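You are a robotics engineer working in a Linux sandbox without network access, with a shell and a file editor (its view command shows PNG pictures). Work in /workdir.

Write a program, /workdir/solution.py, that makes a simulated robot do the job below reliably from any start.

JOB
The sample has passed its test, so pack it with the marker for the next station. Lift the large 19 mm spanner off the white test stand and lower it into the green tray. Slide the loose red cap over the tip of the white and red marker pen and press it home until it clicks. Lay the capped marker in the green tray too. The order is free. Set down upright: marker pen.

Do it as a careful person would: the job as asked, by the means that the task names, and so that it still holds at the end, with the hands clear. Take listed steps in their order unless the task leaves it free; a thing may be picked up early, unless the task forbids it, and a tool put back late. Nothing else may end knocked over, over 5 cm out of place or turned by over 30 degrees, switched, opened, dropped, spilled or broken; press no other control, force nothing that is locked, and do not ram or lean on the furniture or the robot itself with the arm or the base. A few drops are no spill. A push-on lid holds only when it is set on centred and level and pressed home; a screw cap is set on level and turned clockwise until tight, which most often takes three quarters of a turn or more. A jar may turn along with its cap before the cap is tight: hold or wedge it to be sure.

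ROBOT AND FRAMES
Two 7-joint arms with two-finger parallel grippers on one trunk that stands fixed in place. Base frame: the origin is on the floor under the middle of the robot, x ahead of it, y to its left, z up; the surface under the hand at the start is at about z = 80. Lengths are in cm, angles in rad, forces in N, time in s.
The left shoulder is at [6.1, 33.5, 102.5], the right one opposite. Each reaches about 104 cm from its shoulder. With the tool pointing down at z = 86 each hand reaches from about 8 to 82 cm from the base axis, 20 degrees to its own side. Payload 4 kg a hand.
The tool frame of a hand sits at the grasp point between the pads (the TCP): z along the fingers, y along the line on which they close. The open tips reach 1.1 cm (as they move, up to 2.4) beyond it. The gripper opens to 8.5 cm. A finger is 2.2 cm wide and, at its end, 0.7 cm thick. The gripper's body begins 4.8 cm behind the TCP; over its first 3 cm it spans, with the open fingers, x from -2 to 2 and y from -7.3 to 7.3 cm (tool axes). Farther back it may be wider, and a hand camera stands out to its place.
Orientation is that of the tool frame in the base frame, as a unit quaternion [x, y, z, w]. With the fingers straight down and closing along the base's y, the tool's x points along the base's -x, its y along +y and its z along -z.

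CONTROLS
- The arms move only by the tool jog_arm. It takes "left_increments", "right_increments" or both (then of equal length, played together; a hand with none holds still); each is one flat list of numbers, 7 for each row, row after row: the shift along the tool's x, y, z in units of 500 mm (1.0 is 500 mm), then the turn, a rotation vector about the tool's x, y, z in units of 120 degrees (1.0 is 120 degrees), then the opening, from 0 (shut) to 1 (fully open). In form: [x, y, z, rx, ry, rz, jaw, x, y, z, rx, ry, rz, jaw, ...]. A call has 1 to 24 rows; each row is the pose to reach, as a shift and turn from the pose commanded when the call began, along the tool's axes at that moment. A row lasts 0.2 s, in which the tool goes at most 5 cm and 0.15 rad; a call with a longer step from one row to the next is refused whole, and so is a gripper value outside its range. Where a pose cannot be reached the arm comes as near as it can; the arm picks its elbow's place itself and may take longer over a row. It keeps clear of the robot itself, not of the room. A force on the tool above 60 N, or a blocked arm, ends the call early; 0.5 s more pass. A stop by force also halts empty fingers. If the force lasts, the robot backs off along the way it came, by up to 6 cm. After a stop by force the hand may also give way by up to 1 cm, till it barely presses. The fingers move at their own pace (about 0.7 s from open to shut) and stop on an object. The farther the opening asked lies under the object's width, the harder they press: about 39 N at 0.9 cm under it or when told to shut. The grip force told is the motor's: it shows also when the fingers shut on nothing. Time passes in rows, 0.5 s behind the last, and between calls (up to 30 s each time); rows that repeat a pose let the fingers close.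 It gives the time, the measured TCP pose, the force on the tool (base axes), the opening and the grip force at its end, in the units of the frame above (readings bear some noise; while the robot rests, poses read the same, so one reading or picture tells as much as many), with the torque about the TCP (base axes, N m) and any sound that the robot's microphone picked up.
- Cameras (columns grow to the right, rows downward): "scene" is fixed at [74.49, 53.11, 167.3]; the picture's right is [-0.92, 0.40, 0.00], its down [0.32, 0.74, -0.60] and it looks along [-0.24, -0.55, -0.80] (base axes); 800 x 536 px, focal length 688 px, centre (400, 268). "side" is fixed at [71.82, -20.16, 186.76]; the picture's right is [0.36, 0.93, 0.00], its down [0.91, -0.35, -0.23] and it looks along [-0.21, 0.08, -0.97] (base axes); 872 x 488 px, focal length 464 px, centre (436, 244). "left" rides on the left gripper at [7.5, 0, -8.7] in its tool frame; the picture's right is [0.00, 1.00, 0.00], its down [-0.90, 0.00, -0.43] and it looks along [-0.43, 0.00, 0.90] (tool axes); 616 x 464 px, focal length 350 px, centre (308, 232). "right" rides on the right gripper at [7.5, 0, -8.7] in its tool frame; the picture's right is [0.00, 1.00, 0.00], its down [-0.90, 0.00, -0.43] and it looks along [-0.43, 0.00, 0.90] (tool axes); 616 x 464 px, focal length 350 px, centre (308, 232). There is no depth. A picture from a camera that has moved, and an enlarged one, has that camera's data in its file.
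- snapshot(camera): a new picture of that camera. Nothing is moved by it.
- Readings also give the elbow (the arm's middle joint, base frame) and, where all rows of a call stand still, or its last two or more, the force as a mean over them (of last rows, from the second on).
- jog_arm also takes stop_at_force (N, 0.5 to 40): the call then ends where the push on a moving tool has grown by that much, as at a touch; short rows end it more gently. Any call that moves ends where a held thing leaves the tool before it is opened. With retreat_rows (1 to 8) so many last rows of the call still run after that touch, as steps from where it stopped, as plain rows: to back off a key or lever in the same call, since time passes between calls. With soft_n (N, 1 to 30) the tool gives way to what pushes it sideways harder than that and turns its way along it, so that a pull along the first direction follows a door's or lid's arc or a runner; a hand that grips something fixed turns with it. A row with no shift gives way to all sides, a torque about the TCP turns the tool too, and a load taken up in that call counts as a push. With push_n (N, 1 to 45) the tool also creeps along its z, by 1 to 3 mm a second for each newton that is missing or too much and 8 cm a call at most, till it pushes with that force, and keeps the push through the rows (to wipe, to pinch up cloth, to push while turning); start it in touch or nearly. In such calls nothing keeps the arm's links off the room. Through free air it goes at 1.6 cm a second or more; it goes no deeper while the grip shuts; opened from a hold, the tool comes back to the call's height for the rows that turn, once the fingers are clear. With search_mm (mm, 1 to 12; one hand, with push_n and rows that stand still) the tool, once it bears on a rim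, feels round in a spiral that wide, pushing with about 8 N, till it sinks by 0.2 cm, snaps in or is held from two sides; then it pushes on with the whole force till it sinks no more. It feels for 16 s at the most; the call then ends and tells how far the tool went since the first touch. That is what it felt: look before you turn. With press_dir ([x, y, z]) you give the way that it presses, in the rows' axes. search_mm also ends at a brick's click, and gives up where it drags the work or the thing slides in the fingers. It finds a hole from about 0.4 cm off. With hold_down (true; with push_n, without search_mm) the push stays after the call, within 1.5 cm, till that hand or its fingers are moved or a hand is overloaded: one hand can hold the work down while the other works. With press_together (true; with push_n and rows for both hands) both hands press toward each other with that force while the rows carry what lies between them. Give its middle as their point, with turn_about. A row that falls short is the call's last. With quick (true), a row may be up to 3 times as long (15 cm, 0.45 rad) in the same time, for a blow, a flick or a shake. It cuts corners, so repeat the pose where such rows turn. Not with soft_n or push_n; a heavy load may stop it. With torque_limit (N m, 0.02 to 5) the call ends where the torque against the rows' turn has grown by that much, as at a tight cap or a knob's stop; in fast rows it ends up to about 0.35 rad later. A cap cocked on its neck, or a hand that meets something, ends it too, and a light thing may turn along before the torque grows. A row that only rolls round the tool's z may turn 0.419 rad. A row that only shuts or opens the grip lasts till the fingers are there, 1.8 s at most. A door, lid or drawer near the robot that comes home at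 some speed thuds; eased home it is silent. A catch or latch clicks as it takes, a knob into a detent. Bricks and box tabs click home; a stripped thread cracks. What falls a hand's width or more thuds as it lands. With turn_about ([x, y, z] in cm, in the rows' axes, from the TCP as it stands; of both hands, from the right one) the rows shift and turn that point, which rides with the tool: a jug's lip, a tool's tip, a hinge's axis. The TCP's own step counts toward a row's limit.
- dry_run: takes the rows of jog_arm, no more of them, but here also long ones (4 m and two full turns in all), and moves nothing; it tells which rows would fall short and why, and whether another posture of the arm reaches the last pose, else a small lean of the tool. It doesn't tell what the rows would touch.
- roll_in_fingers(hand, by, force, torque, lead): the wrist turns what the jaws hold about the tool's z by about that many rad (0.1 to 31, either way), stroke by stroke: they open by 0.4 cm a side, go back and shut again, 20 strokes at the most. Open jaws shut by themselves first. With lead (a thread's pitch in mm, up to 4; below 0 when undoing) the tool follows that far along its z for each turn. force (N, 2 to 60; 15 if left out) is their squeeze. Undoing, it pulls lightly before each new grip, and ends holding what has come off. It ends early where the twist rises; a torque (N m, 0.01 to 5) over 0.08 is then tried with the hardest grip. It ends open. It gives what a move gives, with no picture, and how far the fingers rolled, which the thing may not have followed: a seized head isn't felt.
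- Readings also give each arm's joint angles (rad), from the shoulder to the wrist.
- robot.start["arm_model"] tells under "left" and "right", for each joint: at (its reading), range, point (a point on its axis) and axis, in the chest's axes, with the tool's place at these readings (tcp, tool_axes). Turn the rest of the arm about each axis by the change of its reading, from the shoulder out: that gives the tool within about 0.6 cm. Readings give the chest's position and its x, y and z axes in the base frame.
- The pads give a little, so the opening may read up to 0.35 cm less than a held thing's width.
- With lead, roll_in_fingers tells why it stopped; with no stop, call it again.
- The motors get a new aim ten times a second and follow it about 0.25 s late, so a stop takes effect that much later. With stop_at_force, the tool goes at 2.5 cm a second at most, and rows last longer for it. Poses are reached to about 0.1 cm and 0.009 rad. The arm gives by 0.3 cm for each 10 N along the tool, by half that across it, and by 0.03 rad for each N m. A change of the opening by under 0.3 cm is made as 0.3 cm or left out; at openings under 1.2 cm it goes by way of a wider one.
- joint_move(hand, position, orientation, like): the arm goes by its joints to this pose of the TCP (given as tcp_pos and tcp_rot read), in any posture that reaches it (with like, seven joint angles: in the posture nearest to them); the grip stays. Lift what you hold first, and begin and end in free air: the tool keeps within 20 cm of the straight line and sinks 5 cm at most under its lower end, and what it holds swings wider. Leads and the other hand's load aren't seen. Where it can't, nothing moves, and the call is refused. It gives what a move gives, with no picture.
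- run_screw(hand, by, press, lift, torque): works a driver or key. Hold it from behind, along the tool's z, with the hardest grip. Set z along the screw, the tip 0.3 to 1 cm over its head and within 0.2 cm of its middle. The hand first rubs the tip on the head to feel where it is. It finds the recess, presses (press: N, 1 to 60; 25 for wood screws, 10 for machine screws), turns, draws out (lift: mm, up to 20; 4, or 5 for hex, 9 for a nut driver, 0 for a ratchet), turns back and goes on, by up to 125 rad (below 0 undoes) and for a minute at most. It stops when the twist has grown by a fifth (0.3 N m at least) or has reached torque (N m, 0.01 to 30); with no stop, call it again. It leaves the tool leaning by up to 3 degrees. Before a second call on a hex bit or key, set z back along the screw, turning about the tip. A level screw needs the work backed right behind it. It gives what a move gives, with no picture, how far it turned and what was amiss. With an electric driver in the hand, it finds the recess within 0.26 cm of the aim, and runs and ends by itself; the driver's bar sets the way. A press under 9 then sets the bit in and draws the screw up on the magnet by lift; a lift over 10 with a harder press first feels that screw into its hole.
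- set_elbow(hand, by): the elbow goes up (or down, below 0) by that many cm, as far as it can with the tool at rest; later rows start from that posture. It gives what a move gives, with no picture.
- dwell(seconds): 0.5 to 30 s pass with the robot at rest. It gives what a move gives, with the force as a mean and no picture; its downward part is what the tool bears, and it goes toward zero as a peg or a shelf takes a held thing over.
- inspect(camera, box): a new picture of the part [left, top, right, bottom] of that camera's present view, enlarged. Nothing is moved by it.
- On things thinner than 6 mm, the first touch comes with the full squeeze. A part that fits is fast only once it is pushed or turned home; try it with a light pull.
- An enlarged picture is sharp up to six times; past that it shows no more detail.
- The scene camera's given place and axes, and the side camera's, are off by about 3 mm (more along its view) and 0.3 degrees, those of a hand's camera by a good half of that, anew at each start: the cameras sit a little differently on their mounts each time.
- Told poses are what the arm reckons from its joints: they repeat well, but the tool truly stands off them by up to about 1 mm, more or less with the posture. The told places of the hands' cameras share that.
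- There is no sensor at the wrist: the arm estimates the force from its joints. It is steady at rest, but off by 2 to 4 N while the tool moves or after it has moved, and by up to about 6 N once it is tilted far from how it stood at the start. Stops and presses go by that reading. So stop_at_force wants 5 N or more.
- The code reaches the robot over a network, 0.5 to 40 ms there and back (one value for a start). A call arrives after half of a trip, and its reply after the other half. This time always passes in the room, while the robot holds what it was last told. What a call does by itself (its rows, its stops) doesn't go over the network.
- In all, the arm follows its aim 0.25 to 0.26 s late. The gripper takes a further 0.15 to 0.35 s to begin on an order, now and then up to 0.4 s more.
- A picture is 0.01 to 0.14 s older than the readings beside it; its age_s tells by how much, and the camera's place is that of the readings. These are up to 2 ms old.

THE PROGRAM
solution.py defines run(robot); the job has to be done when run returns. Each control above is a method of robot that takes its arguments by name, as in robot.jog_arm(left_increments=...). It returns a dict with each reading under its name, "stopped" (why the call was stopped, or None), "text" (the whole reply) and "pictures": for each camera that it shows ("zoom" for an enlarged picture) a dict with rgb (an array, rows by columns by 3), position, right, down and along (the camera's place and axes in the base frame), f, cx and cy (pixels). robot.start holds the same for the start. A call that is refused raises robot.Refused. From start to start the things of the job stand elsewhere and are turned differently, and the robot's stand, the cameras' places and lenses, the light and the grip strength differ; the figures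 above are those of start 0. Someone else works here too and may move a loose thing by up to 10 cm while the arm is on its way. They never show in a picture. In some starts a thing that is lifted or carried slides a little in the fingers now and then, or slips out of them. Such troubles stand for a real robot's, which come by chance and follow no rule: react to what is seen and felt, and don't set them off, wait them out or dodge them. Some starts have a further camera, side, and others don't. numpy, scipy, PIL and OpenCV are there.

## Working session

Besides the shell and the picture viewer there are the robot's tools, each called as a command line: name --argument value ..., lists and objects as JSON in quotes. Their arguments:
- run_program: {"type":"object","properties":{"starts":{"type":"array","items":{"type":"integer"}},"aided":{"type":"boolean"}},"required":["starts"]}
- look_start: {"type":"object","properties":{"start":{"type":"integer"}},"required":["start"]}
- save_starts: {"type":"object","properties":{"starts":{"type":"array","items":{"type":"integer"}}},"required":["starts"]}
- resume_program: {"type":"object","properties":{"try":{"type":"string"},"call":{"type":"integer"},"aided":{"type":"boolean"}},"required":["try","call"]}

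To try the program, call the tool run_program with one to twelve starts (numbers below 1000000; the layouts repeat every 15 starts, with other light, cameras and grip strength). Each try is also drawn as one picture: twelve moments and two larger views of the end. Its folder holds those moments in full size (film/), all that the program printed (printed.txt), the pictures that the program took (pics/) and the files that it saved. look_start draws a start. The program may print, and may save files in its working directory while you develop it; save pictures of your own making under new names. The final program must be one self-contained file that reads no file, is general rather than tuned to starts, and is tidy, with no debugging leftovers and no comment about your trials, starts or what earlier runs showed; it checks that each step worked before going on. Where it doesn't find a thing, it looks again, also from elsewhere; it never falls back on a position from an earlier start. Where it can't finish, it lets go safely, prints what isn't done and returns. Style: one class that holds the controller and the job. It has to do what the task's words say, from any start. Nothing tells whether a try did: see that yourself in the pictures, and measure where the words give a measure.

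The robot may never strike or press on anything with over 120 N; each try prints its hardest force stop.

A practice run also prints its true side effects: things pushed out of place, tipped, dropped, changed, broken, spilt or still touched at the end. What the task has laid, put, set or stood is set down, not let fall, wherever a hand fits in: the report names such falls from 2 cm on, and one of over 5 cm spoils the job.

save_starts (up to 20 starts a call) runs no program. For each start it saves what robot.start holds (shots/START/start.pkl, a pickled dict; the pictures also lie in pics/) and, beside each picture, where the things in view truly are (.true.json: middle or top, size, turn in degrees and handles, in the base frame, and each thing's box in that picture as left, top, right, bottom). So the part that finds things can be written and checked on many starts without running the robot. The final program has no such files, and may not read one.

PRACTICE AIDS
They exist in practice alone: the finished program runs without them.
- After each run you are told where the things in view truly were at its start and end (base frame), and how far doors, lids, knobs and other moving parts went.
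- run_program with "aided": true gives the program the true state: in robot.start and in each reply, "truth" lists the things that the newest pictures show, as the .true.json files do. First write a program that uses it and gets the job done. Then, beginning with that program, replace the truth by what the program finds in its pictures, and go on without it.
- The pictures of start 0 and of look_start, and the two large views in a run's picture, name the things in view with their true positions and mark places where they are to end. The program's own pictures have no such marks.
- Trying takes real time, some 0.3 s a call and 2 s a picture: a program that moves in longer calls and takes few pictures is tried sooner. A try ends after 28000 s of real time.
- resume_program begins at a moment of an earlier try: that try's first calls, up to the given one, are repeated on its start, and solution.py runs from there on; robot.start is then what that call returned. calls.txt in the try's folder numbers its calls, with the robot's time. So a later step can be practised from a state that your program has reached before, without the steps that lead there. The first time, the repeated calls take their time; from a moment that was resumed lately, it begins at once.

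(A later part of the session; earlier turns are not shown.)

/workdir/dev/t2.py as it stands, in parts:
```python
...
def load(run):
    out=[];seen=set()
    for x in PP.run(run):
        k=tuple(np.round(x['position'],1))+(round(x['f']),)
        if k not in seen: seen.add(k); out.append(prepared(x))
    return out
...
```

run_program --starts '[113,114,115,116,117,118,119,124,125,126]' --aided false

```text
start 113: the program ran to its end; ended at 294 s after 184 calls; force stops 0; side effects: none; picture: runs/025_start113/film.png
truly, at the start (base frame, cm): spanner middle [73.2, -27.9, 85.6], turned -82.0 degrees; pass tray top [51.6, 24.6, 80.4], turned -99.0 degrees; marker pen middle [56.9, -6.9, 80.9], turned -90.0 degrees; pass tray middle [51.6, 24.6, 83.0], turned -99.0 degrees; stop key middle [68.7, 5.0, 87.9], slid to -0.0 (shut 0.0, open 0.2); list key middle [68.5, 1.3, 87.9], slid to -0.0 (shut 0.0, open 0.2); save key middle [68.4, 5.0, 85.7], slid to -0.0 (shut 0.0, open 0.2); start key middle [68.3, 3.1, 85.7], slid to -0.0 (shut 0.0, open 0.2); mode key middle [68.3, 1.3, 85.7], slid to -0.0 (shut 0.0, open 0.2); end point knob middle [67.5, -1.9, 86.3], turned to 0.0 degrees (shut -60.0, open 60.0); left tilt foot middle [68.4, 15.5, 81.9], turned to -0.0 degrees (shut 0.0, open 95.0); bottle cap middle [60.2, -33.0, 88.8], turned -123.0 degrees; marker cap middle [50.9, -17.0, 82.2], turned -90.0 degrees; bottle cap middle [59.7, -38.0, 88.8], turned -98.0 degrees; balance knob middle [67.4, -8.3, 86.5], turned to 0.0 degrees (shut -120.0, open 120.0); nickel electrolyte bottle middle [60.2, -33.0, 84.7], turned -123.0 degrees
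truly, at the end (base frame, cm): spanner middle [51.6, 25.0, 80.9], turned -132.0 degrees; pass tray top [51.6, 24.6, 80.4], turned -99.0 degrees; marker pen middle [47.0, 35.4, 86.3], turned -4.0 degrees; bottle cap middle [59.7, -38.0, 88.8], turned -98.0 degrees; marker cap middle [46.9, 35.4, 91.4], turned -114.0 degrees; bottle cap middle [60.2, -33.0, 88.8], turned -123.0 degrees; test cell middle [76.3, -30.4, 97.1], slid to -0.2 (shut -0.2, open 0.4); chrome electrolyte bottle middle [59.7, -38.0, 84.7], turned -98.0 degrees; nickel electrolyte bottle middle [60.2, -33.0, 84.7], turned -123.0 degrees; water beaker middle [59.0, -43.4, 83.1], turned -138.0 degrees; test head middle [82.0, -28.7, 101.9], slid to 9.0 (shut 0.0, open 10.0); waste beaker middle [58.5, -49.6, 83.1], turned -140.0 degrees; rubber pad middle [72.5, -28.8, 84.5], turned -90.0 degrees; pass tray middle [51.6, 24.6, 83.0], turned -99.0 degrees; pipette plunger middle [71.0, 55.8, 81.5], slid to -0.0 (shut 0.0, open 1.5); test stand middle [79.1, -24.7, 94.4], turned -90.0 degrees
truly, parts that move: stop key slides from 0 (shut) to 2 (open) mm: -0 at the start, -0 to -0 on the way, -0 at the end; list key slides from 0 (shut) to 2 (open) mm: -0 at the start, -0 to -0 on the way, -0 at the end; save key slides from 0 (shut) to 2 (open) mm: -0 at the start, -0 to -0 on the way, -0 at the end; start key slides from 0 (shut) to 2 (open) mm: -0 at the start, -0 to -0 on the way, -0 at the end; mode key slides from 0 (shut) to 2 (open) mm: -0 at the start, -0 to -0 on the way, -0 at the end; end point knob turns from -60 (shut) to 60 (open) degrees: 0 at the start, 0 to 0 on the way, 0 at the end; left tilt foot turns from 0 (shut) to 95 (open) degrees: -0 at the start, -0 to -0 on the way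, -0 at the end; balance knob turns from -120 (shut) to 120 (open) degrees: 0 at the start, 0 to 0 on the way, 0 at the end
Setback: the spanner slipped out of the left hand.
Done.

start 114: the program ran to its end; ended at 313 s after 200 calls; force stops 0; side effects: none; picture: runs/025_start114/film.png
truly, at the start (base frame, cm): spanner middle [73.2, -27.9, 85.6], turned -82.0 degrees; pass tray top [57.5, 35.8, 80.4], turned -25.0 degrees; marker pen middle [56.9, -6.9, 80.9], turned -90.0 degrees; stop key middle [68.7, 5.0, 87.9], slid to -0.0 (shut 0.0, open 0.2); save key middle [68.4, 5.0, 85.7], slid to -0.0 (shut 0.0, open 0.2); start key middle [68.3, 3.1, 85.7], slid to -0.0 (shut 0.0, open 0.2); left tilt foot middle [68.4, 15.5, 81.9], turned to -0.0 degrees (shut 0.0, open 95.0); end point knob middle [67.5, -1.9, 86.3], turned to 0.0 degrees (shut -60.0, open 60.0); pass tray middle [57.5, 35.8, 83.0], turned -25.0 degrees; reset button middle [67.4, -5.7, 86.0], slid to -0.0 (shut 0.0, open 0.2); anvil middle [52.8, -80.0, 112.9], slid to -0.0 (shut -3.0, open 3.5); handwheel middle [52.4, -80.0, 100.9], turned to -0.0 degrees (shut -1350.0, open 1560.0); balance knob middle [67.4, -8.3, 86.5], turned to 0.0 degrees (shut -120.0, open 120.0); thickness meter middle [80.2, 2.8, 84.9], turned -92.0 degrees; right tilt foot middle [67.7, -9.3, 81.9], turned to -0.0 degrees (shut 0.0, open 95.0); marker cap middle [50.9, -17.0, 82.2], turned -90.0 degrees
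truly, at the end (base frame, cm): spanner middle [57.5, 35.9, 80.9], turned 7.0 degrees; pass tray top [57.5, 35.8, 80.4], turned -25.0 degrees; marker pen middle [51.4, 45.7, 86.3], turned -51.0 degrees; marker cap middle [51.4, 45.5, 91.4], turned 5.0 degrees; bottle cap middle [59.7, -38.0, 88.8], turned -98.0 degrees; bottle cap middle [60.2, -33.0, 88.8], turned -123.0 degrees; test cell middle [76.3, -30.4, 97.1], slid to -0.2 (shut -0.2, open 0.4); chrome electrolyte bottle middle [59.7, -38.0, 84.7], turned -98.0 degrees; nickel electrolyte bottle middle [60.2, -33.0, 84.7], turned -123.0 degrees; water beaker middle [59.0, -43.4, 83.1], turned -138.0 degrees; pass tray middle [57.5, 35.8, 83.0], turned -25.0 degrees; test head middle [82.0, -28.7, 101.9], slid to 9.0 (shut 0.0, open 10.0); waste beaker middle [58.5, -49.6, 83.1], turned -140.0 degrees; rubber pad middle [72.5, -28.8, 84.5], turned -90.0 degrees; pipette plunger middle [71.0, 55.8, 81.5], slid to -0.0 (shut 0.0, open 1.5); test stand middle [79.1, -24.7, 94.4], turned -90.0 degrees
truly, parts that move: stop key slides from 0 (shut) to 2 (open) mm: -0 at the start, -0 to -0 on the way, -0 at the end; save key slides from 0 (shut) to 2 (open) mm: -0 at the start, -0 to -0 on the way, -0 at the end; start key slides from 0 (shut) to 2 (open) mm: -0 at the start, -0 to -0 on the way, -0 at the end; left tilt foot turns from 0 (shut) to 95 (open) degrees: -0 at the start, -0 to -0 on the way, -0 at the end; end point knob turns from -60 (shut) to 60 (open) degrees: 0 at the start, 0 to 0 on the way, 0 at the end; reset button slides from 0 (shut) to 2 (open) mm: -0 at the start, -0 to -0 on the way, -0 at the end; anvil slides from -30 (shut) to 35 (open) mm: -0 at the start, -0 to -0 on the way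, -0 at the end; handwheel turns from -1350 (shut) to 1560 (open) degrees: -0 at the start, -0 to -0 on the way, -0 at the end
Setback: the cap slipped out of the left hand.
Setback: the cap slipped out of the left hand.
Done.

start 115: the program ran to its end; ended at 221 s after 136 calls; force stops 0; side effects: none; picture: runs/025_start115/film.png
truly, at the start (base frame, cm): spanner middle [73.2, -27.9, 85.6], turned -82.0 degrees; pass tray top [52.2, 16.6, 80.4], turned 76.0 degrees; marker pen middle [56.9, -6.9, 80.9], turned -90.0 degrees; pass tray middle [52.2, 16.6, 83.0], turned 76.0 degrees; stop key middle [68.7, 5.0, 87.9], slid to -0.0 (shut 0.0, open 0.2); save key middle [68.4, 5.0, 85.7], slid to -0.0 (shut 0.0, open 0.2); marker cap middle [50.9, -17.0, 82.2], turned -90.0 degrees; bottle cap middle [60.2, -33.0, 88.8], turned -123.0 degrees; list key middle [68.5, 1.3, 87.9], slid to -0.0 (shut 0.0, open 0.2); start key middle [68.3, 3.1, 85.7], slid to -0.0 (shut 0.0, open 0.2); mode key middle [68.3, 1.3, 85.7], slid to -0.0 (shut 0.0, open 0.2); left tilt foot middle [68.4, 15.5, 81.9], turned to -0.0 degrees (shut 0.0, open 95.0); end point knob middle [67.5, -1.8, 86.3], turned to 0.0 degrees (shut -60.0, open 60.0); bottle cap middle [59.7, -38.0, 88.8], turned -98.0 degrees; nickel electrolyte bottle middle [60.2, -33.0, 84.7], turned -123.0 degrees; balance knob middle [67.4, -8.3, 86.5], turned to 0.0 degrees (shut -120.0, open 120.0)
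truly, at the end (base frame, cm): spanner middle [52.1, 16.8, 80.9], turned -136.0 degrees; pass tray top [52.2, 16.6, 80.4], turned 76.0 degrees; marker pen middle [48.4, 27.5, 86.3], turned -10.0 degrees; bottle cap middle [59.7, -38.0, 88.8], turned -98.0 degrees; bottle cap middle [60.2, -33.0, 88.8], turned -123.0 degrees; marker cap middle [48.3, 27.6, 91.4], turned -146.0 degrees; test cell middle [76.3, -30.4, 97.1], slid to -0.2 (shut -0.2, open 0.4); chrome electrolyte bottle middle [59.7, -38.0, 84.7], turned -98.0 degrees; nickel electrolyte bottle middle [60.2, -33.0, 84.7], turned -123.0 degrees; water beaker middle [59.0, -43.3, 83.1], turned -138.0 degrees; test head middle [82.0, -28.6, 101.9], slid to 9.0 (shut 0.0, open 10.0); waste beaker middle [58.5, -49.6, 83.1], turned -140.0 degrees; rubber pad middle [72.6, -28.8, 84.5], turned -90.0 degrees; pass tray middle [52.2, 16.6, 83.0], turned 76.0 degrees; test stand middle [79.2, -24.7, 94.4], turned -90.0 degrees; left tilt foot middle [68.4, 15.5, 81.9], turned to -0.0 degrees (shut 0.0, open 95.0)
truly, parts that move: stop key slides from 0 (shut) to 2 (open) mm: -0 at the start, -0 to -0 on the way, -0 at the end; save key slides from 0 (shut) to 2 (open) mm: -0 at the start, -0 to -0 on the way, -0 at the end; list key slides from 0 (shut) to 2 (open) mm: -0 at the start, -0 to -0 on the way, -0 at the end; start key slides from 0 (shut) to 2 (open) mm: -0 at the start, -0 to -0 on the way, -0 at the end; mode key slides from 0 (shut) to 2 (open) mm: -0 at the start, -0 to -0 on the way, -0 at the end; left tilt foot turns from 0 (shut) to 95 (open) degrees: -0 at the start, -0 to -0 on the way, -0 at the end; end point knob turns from -60 (shut) to 60 (open) degrees: 0 at the start, 0 to 0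 on the way, 0 at the end; balance knob turns from -120 (shut) to 120 (open) degrees: 0 at the start, 0 to 0 on the way, 0 at the end
Done.

start 116: the program ran to its end; ended at 203 s after 127 calls; force stops 0; side effects: none; picture: runs/025_start116/film.png
truly, at the start (base frame, cm): spanner middle [73.2, -22.9, 85.6], turned -82.0 degrees; pass tray top [50.9, 14.7, 80.4], turned -177.0 degrees; marker pen middle [56.9, -1.9, 80.9], turned -90.0 degrees; pass tray middle [50.9, 14.7, 83.0], turned -177.0 degrees; bottle cap middle [60.2, -28.0, 88.8], turned -123.0 degrees; stop key middle [68.7, 10.0, 87.9], slid to -0.0 (shut 0.0, open 0.2); list key middle [68.5, 6.3, 87.9], slid to -0.0 (shut 0.0, open 0.2); marker cap middle [50.9, -12.0, 82.2], turned -90.0 degrees; end point knob middle [67.5, 3.1, 86.3], turned to 0.0 degrees (shut -60.0, open 60.0); bottle cap middle [59.7, -33.0, 88.8], turned -98.0 degrees; start key middle [68.3, 8.1, 85.7], slid to -0.0 (shut 0.0, open 0.2); save key middle [68.4, 10.0, 85.7], slid to -0.0 (shut 0.0, open 0.2); mode key middle [68.3, 6.3, 85.7], slid to -0.0 (shut 0.0, open 0.2); reset button middle [67.4, -0.7, 86.0], slid to -0.0 (shut 0.0, open 0.2); balance knob middle [67.4, -3.3, 86.5], turned to 0.0 degrees (shut -120.0, open 120.0); nickel electrolyte bottle middle [60.2, -28.0, 84.7], turned -123.0 degrees
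truly, at the end (base frame, cm): spanner middle [50.5, 14.9, 80.9], turned -29.0 degrees; pass tray top [50.9, 14.7, 80.4], turned -177.0 degrees; marker pen middle [60.3, 21.3, 86.3], turned -33.0 degrees; bottle cap middle [59.7, -33.0, 88.8], turned -98.0 degrees; bottle cap middle [60.2, -28.0, 88.8], turned -123.0 degrees; marker cap middle [60.2, 21.2, 91.4], turned -53.0 degrees; chrome electrolyte bottle middle [59.7, -33.0, 84.7], turned -98.0 degrees; water beaker middle [59.0, -38.4, 83.1], turned -138.0 degrees; test cell middle [76.3, -25.4, 97.1], slid to -0.2 (shut -0.2, open 0.4); waste beaker middle [58.5, -44.6, 83.1], turned -140.0 degrees; nickel electrolyte bottle middle [60.2, -28.0, 84.7], turned -123.0 degrees; test head middle [82.0, -23.7, 101.9], slid to 9.0 (shut 0.0, open 10.0); rubber pad middle [72.5, -23.8, 84.5], turned -90.0 degrees; left tilt foot middle [68.4, 20.5, 81.9], turned to -0.0 degrees (shut 0.0, open 95.0); anvil middle [52.8, -75.0, 112.9], slid to -0.0 (shut -3.0, open 3.5); handwheel middle [52.4, -75.0, 100.9], turned to -0.0 degrees (shut -1350.0, open 1560.0)
truly, parts that move: stop key slides from 0 (shut) to 2 (open) mm: -0 at the start, -0 to -0 on the way, -0 at the end; list key slides from 0 (shut) to 2 (open) mm: -0 at the start, -0 to -0 on the way, -0 at the end; end point knob turns from -60 (shut) to 60 (open) degrees: 0 at the start, 0 to 0 on the way, 0 at the end; start key slides from 0 (shut) to 2 (open) mm: -0 at the start, -0 to -0 on the way, -0 at the end; save key slides from 0 (shut) to 2 (open) mm: -0 at the start, -0 to -0 on the way, -0 at the end; mode key slides from 0 (shut) to 2 (open) mm: -0 at the start, -0 to -0 on the way, -0 at the end; reset button slides from 0 (shut) to 2 (open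) mm: -0 at the start, -0 to -0 on the way, -0 at the end; balance knob turns from -120 (shut) to 120 (open) degrees: 0 at the start, 0 to 0 on the way, 0 at the end
Done.

start 117: the program ran to its end; ended at 542 s after 356 calls; force stops 0; side effects: none; picture: runs/025_start117/film.png
truly, at the start (base frame, cm): spanner middle [78.2, -22.9, 85.6], turned -82.0 degrees; pass tray top [62.5, 34.2, 80.4], turned -176.0 degrees; marker pen middle [61.9, -1.9, 80.9], turned -90.0 degrees; pass tray middle [62.5, 34.2, 83.0], turned -176.0 degrees; anvil middle [57.8, -75.0, 112.9], slid to -0.0 (shut -3.0, open 3.5); stop key middle [73.7, 10.0, 87.9], slid to -0.0 (shut 0.0, open 0.2); handwheel middle [57.4, -75.0, 100.9], turned to -0.0 degrees (shut -1350.0, open 1560.0); save key middle [73.4, 10.0, 85.7], slid to -0.0 (shut 0.0, open 0.2); left tilt foot middle [73.4, 20.5, 81.9], turned to -0.0 degrees (shut 0.0, open 95.0); start key middle [73.3, 8.1, 85.7], slid to -0.0 (shut 0.0, open 0.2); end point knob middle [72.5, 3.1, 86.3], turned to 0.0 degrees (shut -60.0, open 60.0); balance knob middle [72.4, -3.3, 86.5], turned to 0.0 degrees (shut -120.0, open 120.0); marker cap middle [55.9, -12.0, 82.2], turned -90.0 degrees; right tilt foot middle [72.7, -4.3, 81.9], turned to -0.0 degrees (shut 0.0, open 95.0); thickness meter middle [85.2, 7.8, 84.9], turned -92.0 degrees; waste beaker middle [63.5, -44.6, 83.1], turned -140.0 degrees
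truly, at the end (base frame, cm): spanner middle [62.3, 34.1, 80.9], turned -28.0 degrees; pass tray top [62.5, 34.2, 80.4], turned -176.0 degrees; marker pen middle [72.0, 41.0, 86.3], turned 14.0 degrees; bottle cap middle [64.7, -33.0, 88.8], turned -98.0 degrees; marker cap middle [72.1, 41.0, 91.4], turned 82.0 degrees; bottle cap middle [64.4, -28.3, 88.8], turned -123.0 degrees; chrome electrolyte bottle middle [64.7, -33.0, 84.7], turned -98.0 degrees; water beaker middle [64.0, -38.4, 83.1], turned -138.0 degrees; waste beaker middle [63.5, -44.6, 83.1], turned -140.0 degrees; pass tray middle [62.5, 34.2, 83.0], turned -176.0 degrees; nickel electrolyte bottle middle [64.4, -28.3, 84.7], turned -123.0 degrees; test cell middle [81.3, -25.4, 97.1], slid to -0.2 (shut -0.2, open 0.4); test head middle [87.0, -23.7, 101.9], slid to 9.0 (shut 0.0, open 10.0); rubber pad middle [77.5, -23.8, 84.5], turned -90.0 degrees; anvil middle [57.8, -75.0, 112.9], slid to -0.0 (shut -3.0, open 3.5); left tilt foot middle [73.4, 20.5, 81.9], turned to -0.0 degrees (shut 0.0, open 95.0)
truly, parts that move: anvil slides from -30 (shut) to 35 (open) mm: -0 at the start, -0 to -0 on the way, -0 at the end; stop key slides from 0 (shut) to 2 (open) mm: -0 at the start, -0 to -0 on the way, -0 at the end; handwheel turns from -1350 (shut) to 1560 (open) degrees: -0 at the start, -0 to -0 on the way, -0 at the end; save key slides from 0 (shut) to 2 (open) mm: -0 at the start, -0 to -0 on the way, -0 at the end; left tilt foot turns from 0 (shut) to 95 (open) degrees: -0 at the start, -0 to -0 on the way, -0 at the end; start key slides from 0 (shut) to 2 (open) mm: -0 at the start, -0 to -0 on the way, -0 at the end; end point knob turns from -60 (shut) to 60 (open) degrees: 0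 at the start, 0 to 0 on the way, 0 at the end; balance knob turns from -120 (shut) to 120 (open) degrees: 0 at the start, 0 to 0 on the way, 0 at the end
Setback: the cap slipped out of the left hand.
Setback: the spanner slipped out of the right hand.
Setback: it found no way there; nothing moved.
Setback: it found no way there; nothing moved.
Setback: it found no way there; nothing moved.
Setback: it found no way there; nothing moved.
Setback: it found no way there; nothing moved.
Setback: the spanner slipped out of the left hand.
Setback: the spanner slipped out of the left hand.
Done.

start 118: the program ran to its end; ended at 230 s after 137 calls; force stops 0; side effects: none; picture: runs/025_start118/film.png
truly, at the start (base frame, cm): spanner middle [83.2, -27.9, 85.6], turned -82.0 degrees; pass tray top [71.0, 32.5, 80.4], turned 160.0 degrees; marker pen middle [66.9, -6.9, 80.9], turned -90.0 degrees; marker cap middle [60.9, -17.0, 82.2], turned -90.0 degrees; bottle cap middle [70.2, -33.0, 88.8], turned -123.0 degrees; stop key middle [78.7, 5.0, 87.9], slid to -0.0 (shut 0.0, open 0.2); list key middle [78.5, 1.3, 87.9], slid to -0.0 (shut 0.0, open 0.2); save key middle [78.4, 5.0, 85.7], slid to -0.0 (shut 0.0, open 0.2); start key middle [78.3, 3.1, 85.7], slid to -0.0 (shut 0.0, open 0.2); bottle cap middle [69.7, -38.0, 88.8], turned -98.0 degrees; mode key middle [78.3, 1.3, 85.7], slid to -0.0 (shut 0.0, open 0.2); end point knob middle [77.5, -1.9, 86.3], turned to 0.0 degrees (shut -60.0, open 60.0); pass tray middle [71.0, 32.5, 83.0], turned 160.0 degrees; left tilt foot middle [78.4, 15.5, 81.9], turned to -0.0 degrees (shut 0.0, open 95.0); nickel electrolyte bottle middle [70.2, -33.0, 84.7], turned -123.0 degrees; reset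 button middle [77.4, -5.7, 86.0], slid to -0.0 (shut 0.0, open 0.2)
truly, at the end (base frame, cm): spanner middle [71.2, 32.6, 80.9], turned 12.0 degrees; pass tray top [71.0, 32.5, 80.4], turned 160.0 degrees; marker pen middle [63.9, 42.2, 86.3], turned -89.0 degrees; marker cap middle [64.0, 42.2, 91.4], turned 101.0 degrees; bottle cap middle [69.7, -38.0, 88.8], turned -98.0 degrees; bottle cap middle [70.2, -33.0, 88.8], turned -123.0 degrees; chrome electrolyte bottle middle [69.7, -38.0, 84.7], turned -98.0 degrees; nickel electrolyte bottle middle [70.2, -33.0, 84.7], turned -123.0 degrees; water beaker middle [69.0, -43.4, 83.1], turned -138.0 degrees; waste beaker middle [68.5, -49.6, 83.1], turned -140.0 degrees; pass tray middle [71.0, 32.5, 83.0], turned 160.0 degrees; test cell middle [86.3, -30.4, 97.1], slid to -0.2 (shut -0.2, open 0.4); rubber pad middle [82.5, -28.8, 84.5], turned -90.0 degrees; test head middle [92.0, -28.7, 101.9], slid to 9.0 (shut 0.0, open 10.0); pipette plunger middle [81.0, 55.8, 81.5], slid to -0.0 (shut 0.0, open 1.5); anvil middle [62.8, -80.0, 112.9], slid to -0.0 (shut -3.0, open 3.5)
truly, parts that move: stop key slides from 0 (shut) to 2 (open) mm: -0 at the start, -0 to -0 on the way, -0 at the end; list key slides from 0 (shut) to 2 (open) mm: -0 at the start, -0 to -0 on the way, -0 at the end; save key slides from 0 (shut) to 2 (open) mm: -0 at the start, -0 to -0 on the way, -0 at the end; start key slides from 0 (shut) to 2 (open) mm: -0 at the start, -0 to -0 on the way, -0 at the end; mode key slides from 0 (shut) to 2 (open) mm: -0 at the start, -0 to -0 on the way, -0 at the end; end point knob turns from -60 (shut) to 60 (open) degrees: 0 at the start, 0 to 0 on the way, 0 at the end; left tilt foot turns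 from 0 (shut) to 95 (open) degrees: -0 at the start, -0 to -0 on the way, -0 at the end; reset button slides from 0 (shut) to 2 (open) mm: -0 at the start, -0 to -0 on the way, -0 at the end
Done.

start 119: the program ran to its end; ended at 338 s after 216 calls; force stops 0; side effects: none; picture: runs/025_start119/film.png
truly, at the start (base frame, cm): spanner middle [78.2, -27.9, 85.6], turned -82.0 degrees; pass tray top [66.0, 35.0, 80.4], turned -95.0 degrees; marker pen middle [61.9, -6.9, 80.9], turned -90.0 degrees; bottle cap middle [65.2, -33.0, 88.8], turned -123.0 degrees; bottle cap middle [64.7, -38.0, 88.8], turned -98.0 degrees; marker cap middle [55.9, -17.0, 82.2], turned -90.0 degrees; nickel electrolyte bottle middle [65.2, -33.0, 84.7], turned -123.0 degrees; chrome electrolyte bottle middle [64.7, -38.0, 84.7], turned -98.0 degrees; water beaker middle [64.0, -43.4, 83.1], turned -138.0 degrees; test cell middle [81.3, -30.4, 97.1], slid to -0.2 (shut -0.2, open 0.4); waste beaker middle [63.5, -49.6, 83.1], turned -140.0 degrees; stop key middle [73.7, 5.0, 87.9], slid to -0.0 (shut 0.0, open 0.2); list key middle [73.5, 1.3, 87.9], slid to -0.0 (shut 0.0, open 0.2); rubber pad middle [77.5, -28.8, 84.5], turned -90.0 degrees; save key middle [73.4, 5.0, 85.7], slid to -0.0 (shut 0.0, open 0.2); balance knob middle [72.4, -8.3, 86.5], turned to 0.0 degrees (shut -120.0, open 120.0)
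truly, at the end (base frame, cm): spanner middle [65.7, 35.3, 80.9], turned -62.0 degrees; pass tray top [66.0, 35.0, 80.4], turned -95.0 degrees; marker pen middle [59.0, 25.8, 86.3], turned -15.0 degrees; bottle cap middle [64.7, -38.0, 88.8], turned -98.0 degrees; marker cap middle [59.0, 25.9, 91.4], turned 174.0 degrees; bottle cap middle [65.2, -33.0, 88.8], turned -123.0 degrees; chrome electrolyte bottle middle [64.7, -38.0, 84.7], turned -98.0 degrees; nickel electrolyte bottle middle [65.2, -33.0, 84.7], turned -123.0 degrees; water beaker middle [64.0, -43.4, 83.1], turned -138.0 degrees; test cell middle [81.3, -30.4, 97.1], slid to -0.2 (shut -0.2, open 0.4); pass tray middle [66.0, 35.0, 83.0], turned -95.0 degrees; waste beaker middle [63.5, -49.6, 83.1], turned -140.0 degrees; test head middle [87.0, -28.7, 101.9], slid to 9.0 (shut 0.0, open 10.0); rubber pad middle [77.5, -28.8, 84.5], turned -90.0 degrees; pipette plunger middle [76.0, 55.8, 81.5], slid to -0.0 (shut 0.0, open 1.5); left tilt foot middle [73.4, 15.5, 81.9], turned to -0.0 degrees (shut 0.0, open 95.0)
truly, parts that move: test cell slides from -2 (shut) to 4 (open) mm: -2 at the start, -2 to -2 on the way, -2 at the end; stop key slides from 0 (shut) to 2 (open) mm: -0 at the start, -0 to -0 on the way, -0 at the end; list key slides from 0 (shut) to 2 (open) mm: -0 at the start, -0 to -0 on the way, -0 at the end; save key slides from 0 (shut) to 2 (open) mm: -0 at the start, -0 to -0 on the way, -0 at the end; balance knob turns from -120 (shut) to 120 (open) degrees: 0 at the start, -2.3 to 0 on the way, -2.3 at the end; start key slides from 0 (shut) to 2 (open) mm: -0 at the start, -0 to -0 on the way, -0 at the end; mode key slides from 0 (shut) to 2 (open) mm: -0 at the start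, -0 to -0 on the way, -0 at the end; end point knob turns from -60 (shut) to 60 (open) degrees: 0 at the start, 0 to 0 on the way, 0 at the end
Setback: the cap slipped out of the left hand.
Setback: the marker slipped out of the right hand.
Done.

start 124: the program ran to its end; ended at 221 s after 137 calls; force stops 0; side effects: none; picture: runs/025_start124/film.png
truly, at the start (base frame, cm): spanner middle [78.2, -22.9, 85.6], turned -82.0 degrees; pass tray top [53.2, 24.9, 80.4], turned 90.0 degrees; marker pen middle [61.9, -1.9, 80.9], turned -90.0 degrees; pass tray middle [53.2, 24.9, 83.0], turned 90.0 degrees; anvil middle [57.8, -75.0, 112.9], slid to -0.0 (shut -3.0, open 3.5); zero key middle [47.8, -69.3, 137.2], slid to -0.0 (shut 0.0, open 0.3); handwheel middle [57.4, -75.0, 100.9], turned to -0.0 degrees (shut -1350.0, open 1560.0); diamond indenter middle [57.8, -75.0, 125.6], slid to -0.0 (shut 0.0, open 0.5); stop key middle [73.7, 10.0, 87.9], slid to -0.0 (shut 0.0, open 0.2); list key middle [73.5, 6.3, 87.9], slid to -0.0 (shut 0.0, open 0.2); save key middle [73.4, 10.0, 85.7], slid to -0.0 (shut 0.0, open 0.2); start key middle [73.3, 8.1, 85.7], slid to -0.0 (shut 0.0, open 0.2); mode key middle [73.3, 6.3, 85.7], slid to -0.0 (shut 0.0, open 0.2); end point knob middle [72.5, 3.1, 86.3], turned to 0.0 degrees (shut -60.0, open 60.0); marker cap middle [55.9, -12.0, 82.2], turned -90.0 degrees; left tilt foot middle [73.4, 20.5, 81.9], turned to -0.0 degrees (shut 0.0, open 95.0)
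truly, at the end (base frame, cm): spanner middle [53.0, 24.8, 80.9], turned -58.0 degrees; pass tray top [53.2, 24.9, 80.4], turned 90.0 degrees; marker pen middle [59.2, 34.1, 86.3], turned -36.0 degrees; marker cap middle [59.2, 34.2, 91.4], turned -180.0 degrees; bottle cap middle [64.7, -33.0, 88.8], turned -98.0 degrees; bottle cap middle [65.2, -28.0, 88.8], turned -123.0 degrees; chrome electrolyte bottle middle [64.7, -33.0, 84.7], turned -98.0 degrees; water beaker middle [64.0, -38.4, 83.1], turned -138.0 degrees; waste beaker middle [63.5, -44.6, 83.1], turned -140.0 degrees; nickel electrolyte bottle middle [65.2, -28.0, 84.7], turned -123.0 degrees; test cell middle [81.3, -25.4, 97.1], slid to -0.2 (shut -0.2, open 0.4); pass tray middle [53.2, 24.9, 83.0], turned 90.0 degrees; test head middle [87.0, -23.7, 101.9], slid to 9.0 (shut 0.0, open 10.0); rubber pad middle [77.5, -23.8, 84.5], turned -90.0 degrees; anvil middle [57.8, -75.0, 112.9], slid to -0.0 (shut -3.0, open 3.5); left tilt foot middle [73.4, 20.5, 81.9], turned to -0.0 degrees (shut 0.0, open 95.0)
truly, parts that move: anvil slides from -30 (shut) to 35 (open) mm: -0 at the start, -0 to -0 on the way, -0 at the end; zero key slides from 0 (shut) to 3 (open) mm: -0 at the start, -0 to -0 on the way, -0 at the end; handwheel turns from -1350 (shut) to 1560 (open) degrees: -0 at the start, -0 to -0 on the way, -0 at the end; diamond indenter slides from 0 (shut) to 5 (open) mm: -0 at the start, -0 to -0 on the way, -0 at the end; stop key slides from 0 (shut) to 2 (open) mm: -0 at the start, -0 to -0 on the way, -0 at the end; list key slides from 0 (shut) to 2 (open) mm: -0 at the start, -0 to -0 on the way, -0 at the end; save key slides from 0 (shut) to 2 (open) mm: -0 at the start, -0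 to -0 on the way, -0 at the end; start key slides from 0 (shut) to 2 (open) mm: -0 at the start, -0 to -0 on the way, -0 at the end
Done.

start 125: the program ran to its end; ended at 248 s after 160 calls; force stops 0; side effects: none; picture: runs/025_start125/film.png
truly, at the start (base frame, cm): spanner middle [78.2, -22.9, 85.6], turned -82.0 degrees; pass tray top [60.7, 17.7, 80.4], turned 91.0 degrees; marker pen middle [61.9, -1.9, 80.9], turned -90.0 degrees; pass tray middle [60.7, 17.7, 83.0], turned 91.0 degrees; stop key middle [73.7, 10.0, 87.9], slid to -0.0 (shut 0.0, open 0.2); list key middle [73.5, 6.3, 87.9], slid to -0.0 (shut 0.0, open 0.2); save key middle [73.4, 10.0, 85.7], slid to -0.0 (shut 0.0, open 0.2); start key middle [73.3, 8.1, 85.7], slid to -0.0 (shut 0.0, open 0.2); mode key middle [73.3, 6.3, 85.7], slid to -0.0 (shut 0.0, open 0.2); end point knob middle [72.5, 3.1, 86.3], turned to 0.0 degrees (shut -60.0, open 60.0); left tilt foot middle [73.4, 20.5, 81.9], turned to -0.0 degrees (shut 0.0, open 95.0); anvil middle [57.8, -75.0, 112.9], slid to -0.0 (shut -3.0, open 3.5); balance knob middle [72.4, -3.3, 86.5], turned to 0.0 degrees (shut -120.0, open 120.0); diamond indenter middle [57.8, -75.0, 125.6], slid to -0.0 (shut 0.0, open 0.5); handwheel middle [57.4, -75.0, 100.9], turned to -0.0 degrees (shut -1350.0, open 1560.0); marker cap middle [55.9, -12.0, 82.2], turned -90.0 degrees
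truly, at the end (base frame, cm): spanner middle [61.1, 17.6, 80.9], turned -122.0 degrees; pass tray top [60.7, 17.7, 80.4], turned 91.0 degrees; marker pen middle [55.0, 26.8, 86.3], turned -16.0 degrees; marker cap middle [54.9, 26.9, 91.4], turned -144.0 degrees; bottle cap middle [64.7, -33.0, 88.8], turned -98.0 degrees; bottle cap middle [65.2, -28.0, 88.8], turned -123.0 degrees; chrome electrolyte bottle middle [64.7, -33.0, 84.7], turned -98.0 degrees; water beaker middle [64.0, -38.4, 83.1], turned -138.0 degrees; waste beaker middle [63.5, -44.6, 83.1], turned -140.0 degrees; nickel electrolyte bottle middle [65.2, -28.0, 84.7], turned -123.0 degrees; test cell middle [81.3, -25.4, 97.1], slid to -0.2 (shut -0.2, open 0.4); test head middle [87.0, -23.7, 101.9], slid to 9.0 (shut 0.0, open 10.0); pass tray middle [60.7, 17.7, 83.0], turned 91.0 degrees; rubber pad middle [77.5, -23.8, 84.5], turned -90.0 degrees; anvil middle [57.8, -75.0, 112.9], slid to -0.0 (shut -3.0, open 3.5); left tilt foot middle [73.4, 20.5, 81.9], turned to -0.0 degrees (shut 0.0, open 95.0)
truly, parts that move: stop key slides from 0 (shut) to 2 (open) mm: -0 at the start, -0 to -0 on the way, -0 at the end; list key slides from 0 (shut) to 2 (open) mm: -0 at the start, -0 to -0 on the way, -0 at the end; save key slides from 0 (shut) to 2 (open) mm: -0 at the start, -0 to -0 on the way, -0 at the end; start key slides from 0 (shut) to 2 (open) mm: -0 at the start, -0 to -0 on the way, -0 at the end; mode key slides from 0 (shut) to 2 (open) mm: -0 at the start, -0 to -0 on the way, -0 at the end; end point knob turns from -60 (shut) to 60 (open) degrees: 0 at the start, 0 to 0 on the way, 0 at the end; left tilt foot turns from 0 (shut) to 95 (open) degrees: -0 at the start,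 -0 to -0 on the way, -0 at the end; anvil slides from -30 (shut) to 35 (open) mm: -0 at the start, -0 to -0 on the way, -0 at the end
Setback: the marker slipped out of the right hand.
Done.

start 126: the program ran to its end; ended at 250 s after 158 calls; force stops 0; side effects: none; picture: runs/025_start126/film.png
truly, at the start (base frame, cm): spanner middle [83.2, -27.9, 85.6], turned -82.0 degrees; pass tray top [61.3, 13.9, 80.4], turned 68.0 degrees; marker pen middle [66.9, -6.9, 80.9], turned -90.0 degrees; bottle cap middle [70.2, -33.0, 88.8], turned -123.0 degrees; bottle cap middle [69.7, -38.0, 88.8], turned -98.0 degrees; marker cap middle [60.9, -17.0, 82.2], turned -90.0 degrees; pass tray middle [61.3, 13.9, 83.0], turned 68.0 degrees; nickel electrolyte bottle middle [70.2, -33.0, 84.7], turned -123.0 degrees; chrome electrolyte bottle middle [69.7, -38.0, 84.7], turned -98.0 degrees; water beaker middle [69.0, -43.4, 83.1], turned -138.0 degrees; waste beaker middle [68.5, -49.6, 83.1], turned -140.0 degrees; test cell middle [86.3, -30.4, 97.1], slid to -0.2 (shut -0.2, open 0.4); stop key middle [78.7, 5.0, 87.9], slid to -0.0 (shut 0.0, open 0.2); rubber pad middle [82.5, -28.8, 84.5], turned -90.0 degrees; list key middle [78.5, 1.3, 87.9], slid to -0.0 (shut 0.0, open 0.2); save key middle [78.4, 5.0, 85.7], slid to -0.0 (shut 0.0, open 0.2)
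truly, at the end (base frame, cm): spanner middle [61.1, 14.0, 80.9], turned -144.0 degrees; pass tray top [61.3, 13.9, 80.4], turned 68.0 degrees; marker pen middle [59.2, 25.1, 86.3], turned 28.0 degrees; marker cap middle [59.1, 25.1, 91.4], turned -127.0 degrees; bottle cap middle [69.7, -38.0, 88.8], turned -98.0 degrees; bottle cap middle [70.2, -33.0, 88.8], turned -123.0 degrees; chrome electrolyte bottle middle [69.7, -38.0, 84.7], turned -98.0 degrees; nickel electrolyte bottle middle [70.2, -33.0, 84.7], turned -123.0 degrees; water beaker middle [69.0, -43.4, 83.1], turned -138.0 degrees; waste beaker middle [68.5, -49.6, 83.1], turned -140.0 degrees; test cell middle [86.3, -30.4, 97.1], slid to -0.2 (shut -0.2, open 0.4); rubber pad middle [82.5, -28.8, 84.5], turned -90.0 degrees; test head middle [92.0, -28.7, 101.9], slid to 9.0 (shut 0.0, open 10.0); pass tray middle [61.3, 13.9, 83.0], turned 68.0 degrees; pipette plunger middle [81.0, 55.8, 81.5], slid to -0.0 (shut 0.0, open 1.5); left tilt foot middle [78.4, 15.5, 81.9], turned to -0.0 degrees (shut 0.0, open 95.0)
truly, parts that move: test cell slides from -2 (shut) to 4 (open) mm: -2 at the start, -2 to -2 on the way, -2 at the end; stop key slides from 0 (shut) to 2 (open) mm: -0 at the start, -0 to -0 on the way, -0 at the end; list key slides from 0 (shut) to 2 (open) mm: -0 at the start, -0 to -0 on the way, -0 at the end; save key slides from 0 (shut) to 2 (open) mm: -0 at the start, -0 to -0 on the way, -0 at the end; start key slides from 0 (shut) to 2 (open) mm: -0 at the start, -0 to -0 on the way, -0 at the end; mode key slides from 0 (shut) to 2 (open) mm: -0 at the start, -0 to -0 on the way, -0 at the end; end point knob turns from -60 (shut) to 60 (open) degrees: 0 at the start,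 0 to 0 on the way, 0 at the end; left tilt foot turns from 0 (shut) to 95 (open) degrees: -0 at the start, -0 to -0 on the way, -0 at the end
Done.
```

View /workdir/runs/025_start117/film.png

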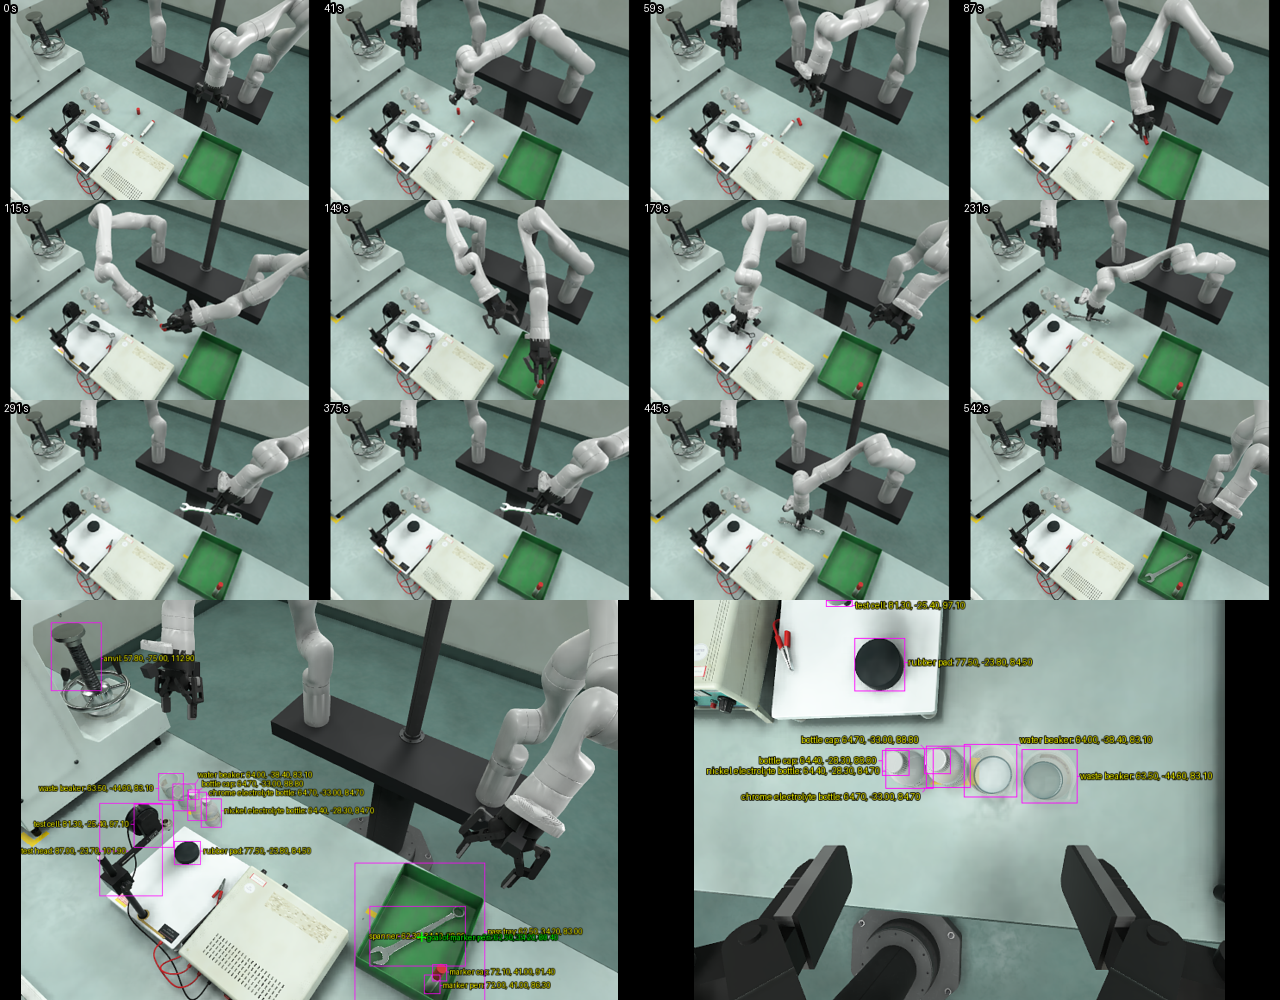

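```bash
cd /workdir; awk '$1>=118 && $1<=262 {printf "%s:%d:%s ", $1, $2, substr($4,1,3)}' runs/025_start117/calls.txt; echo; ls runs/025_start117/pics | grep png | sed 's/.png//; s/_right/R/; s/_left/L/' | tr '\n' ' '
```

```text
118:192:jog 119:192:sna 120:192:dry 121:194:jog 122:194:sna 123:195:dry 124:198:jog 125:198:sna 126:202:dry 127:205:jog 128:206:dry 129:211:jog 130:211:sna 131:213:jog 132:213:sna 133:214:jog 134:216:jog 135:217:jog 136:219:jog 137:222:jog 138:224:jog 139:231:dry 140:231:dry 141:231:dry 142:231:dry 143:237:dry 144:237:dry 145:237:dry 146:237:dry 147:244:dry 148:244:dry 149:244:dry 150:244:dry 151:251:dry 152:251:dry 153:251:dry 154:251:dry 155:256:dry 156:261:jog 157:262:jog 158:269:dry 159:269:dry 160:269:dry 161:269:dry 162:276:dry 163:276:dry 164:276:dry 165:276:dry 166:284:dry 167:284:dry 168:284:dry 169:284:dry 170:291:dry 171:291:dry 172:291:dry 173:291:dry 174:291:dry 175:292:jog 176:299:dry 177:299:dry 178:299:dry 179:299:dry 180:307:dry 181:307:dry 182:307:dry 183:307:dry 184:314:dry 185:314:dry 186:314:dry 187:314:dry 188:321:dry 189:321:dry 190:321:dry 191:321:dry 192:321:dry 193:322:jog 194:330:dry 195:330:dry 196:330:dry 197:330:dry 198:337:dry 199:337:dry 200:337:dry 201:337:dry 202:345:dry 203:345:dry 204:345:dry 205:345:dry 206:352:dry 207:352:dry 208:352:dry 209:352:dry 210:352:dry 211:353:jog 212:360:dry 213:360:dry 214:360:dry 215:360:dry 216:367:dry 217:367:dry 218:367:dry 219:367:dry 220:374:dry 221:374:dry 222:374:dry 223:374:dry 224:382:dry 225:382:dry 226:382:dry 227:382:dry 228:382:dry 229:383:jog 230:388:dry 231:392:jog 232:392:sna 233:392:ins 234:393:dry 235:394:jog 236:396:jog 237:399:jog 238:401:jog 239:401:jog 240:403:jog 241:404:jog 242:404:dry 243:404:dry 244:404:dry 245:404:dry 246:405:dry 247:405:dry 248:405:dry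 249:405:dry 250:405:dry 251:405:dry 252:405:dry 253:405:dry 254:405:dry 255:405:dry 256:405:dry 257:405:dry 258:405:dry 259:405:dry 260:405:dry 261:405:dry 262:406:dry 
000L 000R 000_scene 000_side 005L 008L 013R 016R 017_scene 018_side 022L 024L 038L 041L 045L 048_zoom 052L 054L 066R 069R 079R 085R 086L 088R 089L 096L 106L 107R 117L 118R 127R 129R 141R 144R 147R 153L 155L 270L 271_zoom 307_zoom 310L 313L 316L 319L 321L 331L 334L 337L 340L 343L 354L 357L 361L 364L 366L 376L 377R 387L 388_zoom 393_zoom 
```

```bash
cd /workdir; cat > dev/mark.py <<'E'
import sys,json,glob,numpy as np
from PIL import Image, ImageDraw
run=sys.argv[1]; pts=eval(sys.argv[2]); ns=sys.argv[3:]
W,H=462,348; cols=min(len(ns),3)
m=Image.new('RGB',(W*cols,H*((len(ns)+cols-1)//cols)))
for i,n in enumerate(ns):
    f=glob.glob(f'/workdir/runs/{run}/pics/{int(n):03d}_*.png')[0]; c=json.load(open(f[:-3]+'json'))
    A=np.array([c['right'],c['down'],c['along']]); im=Image.open(f).convert('RGB'); k=W/im.width; im=im.resize((W,int(im.height*k))); d=ImageDraw.Draw(im)
    for x,y,z,r in pts:
        for a in np.arange(0,6.28,0.6):
            l=A@(np.array((x+r*np.cos(a),y+r*np.sin(a),z))-c['position']); q=(l[:2]/l[2]*c['f']+(c['cx'],c['cy']))*k
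            d.ellipse((q[0]-.7,q[1]-.7,q[0]+.7,q[1]+.7),fill='red')
    d.text((3,3),n,fill='yellow'); m.paste(im,((i%cols)*W,(i//cols)*H))
m.save('/workdir/dev/m.png')
E
python3 dev/mark.py 025_start117 "[(65.2,-28,89.7,1.2)]" 127 141 144 147 153 155; awk '$1>=105 && $1<=118 {printf "%s:%s:%s ", $1, $2, substr($4,1,3)}' runs/025_start117/calls.txt
```

```text
105:169.3:dry 106:173.8:jog 107:173.8:sna 108:175.8:jog 109:175.8:sna 110:176.7:jog 111:179.0:jog 112:179.7:jog 113:181.0:jog 114:182.5:jog 115:185.4:dry 116:187.8:jog 117:187.9:dry 118:192.6:jog 
```

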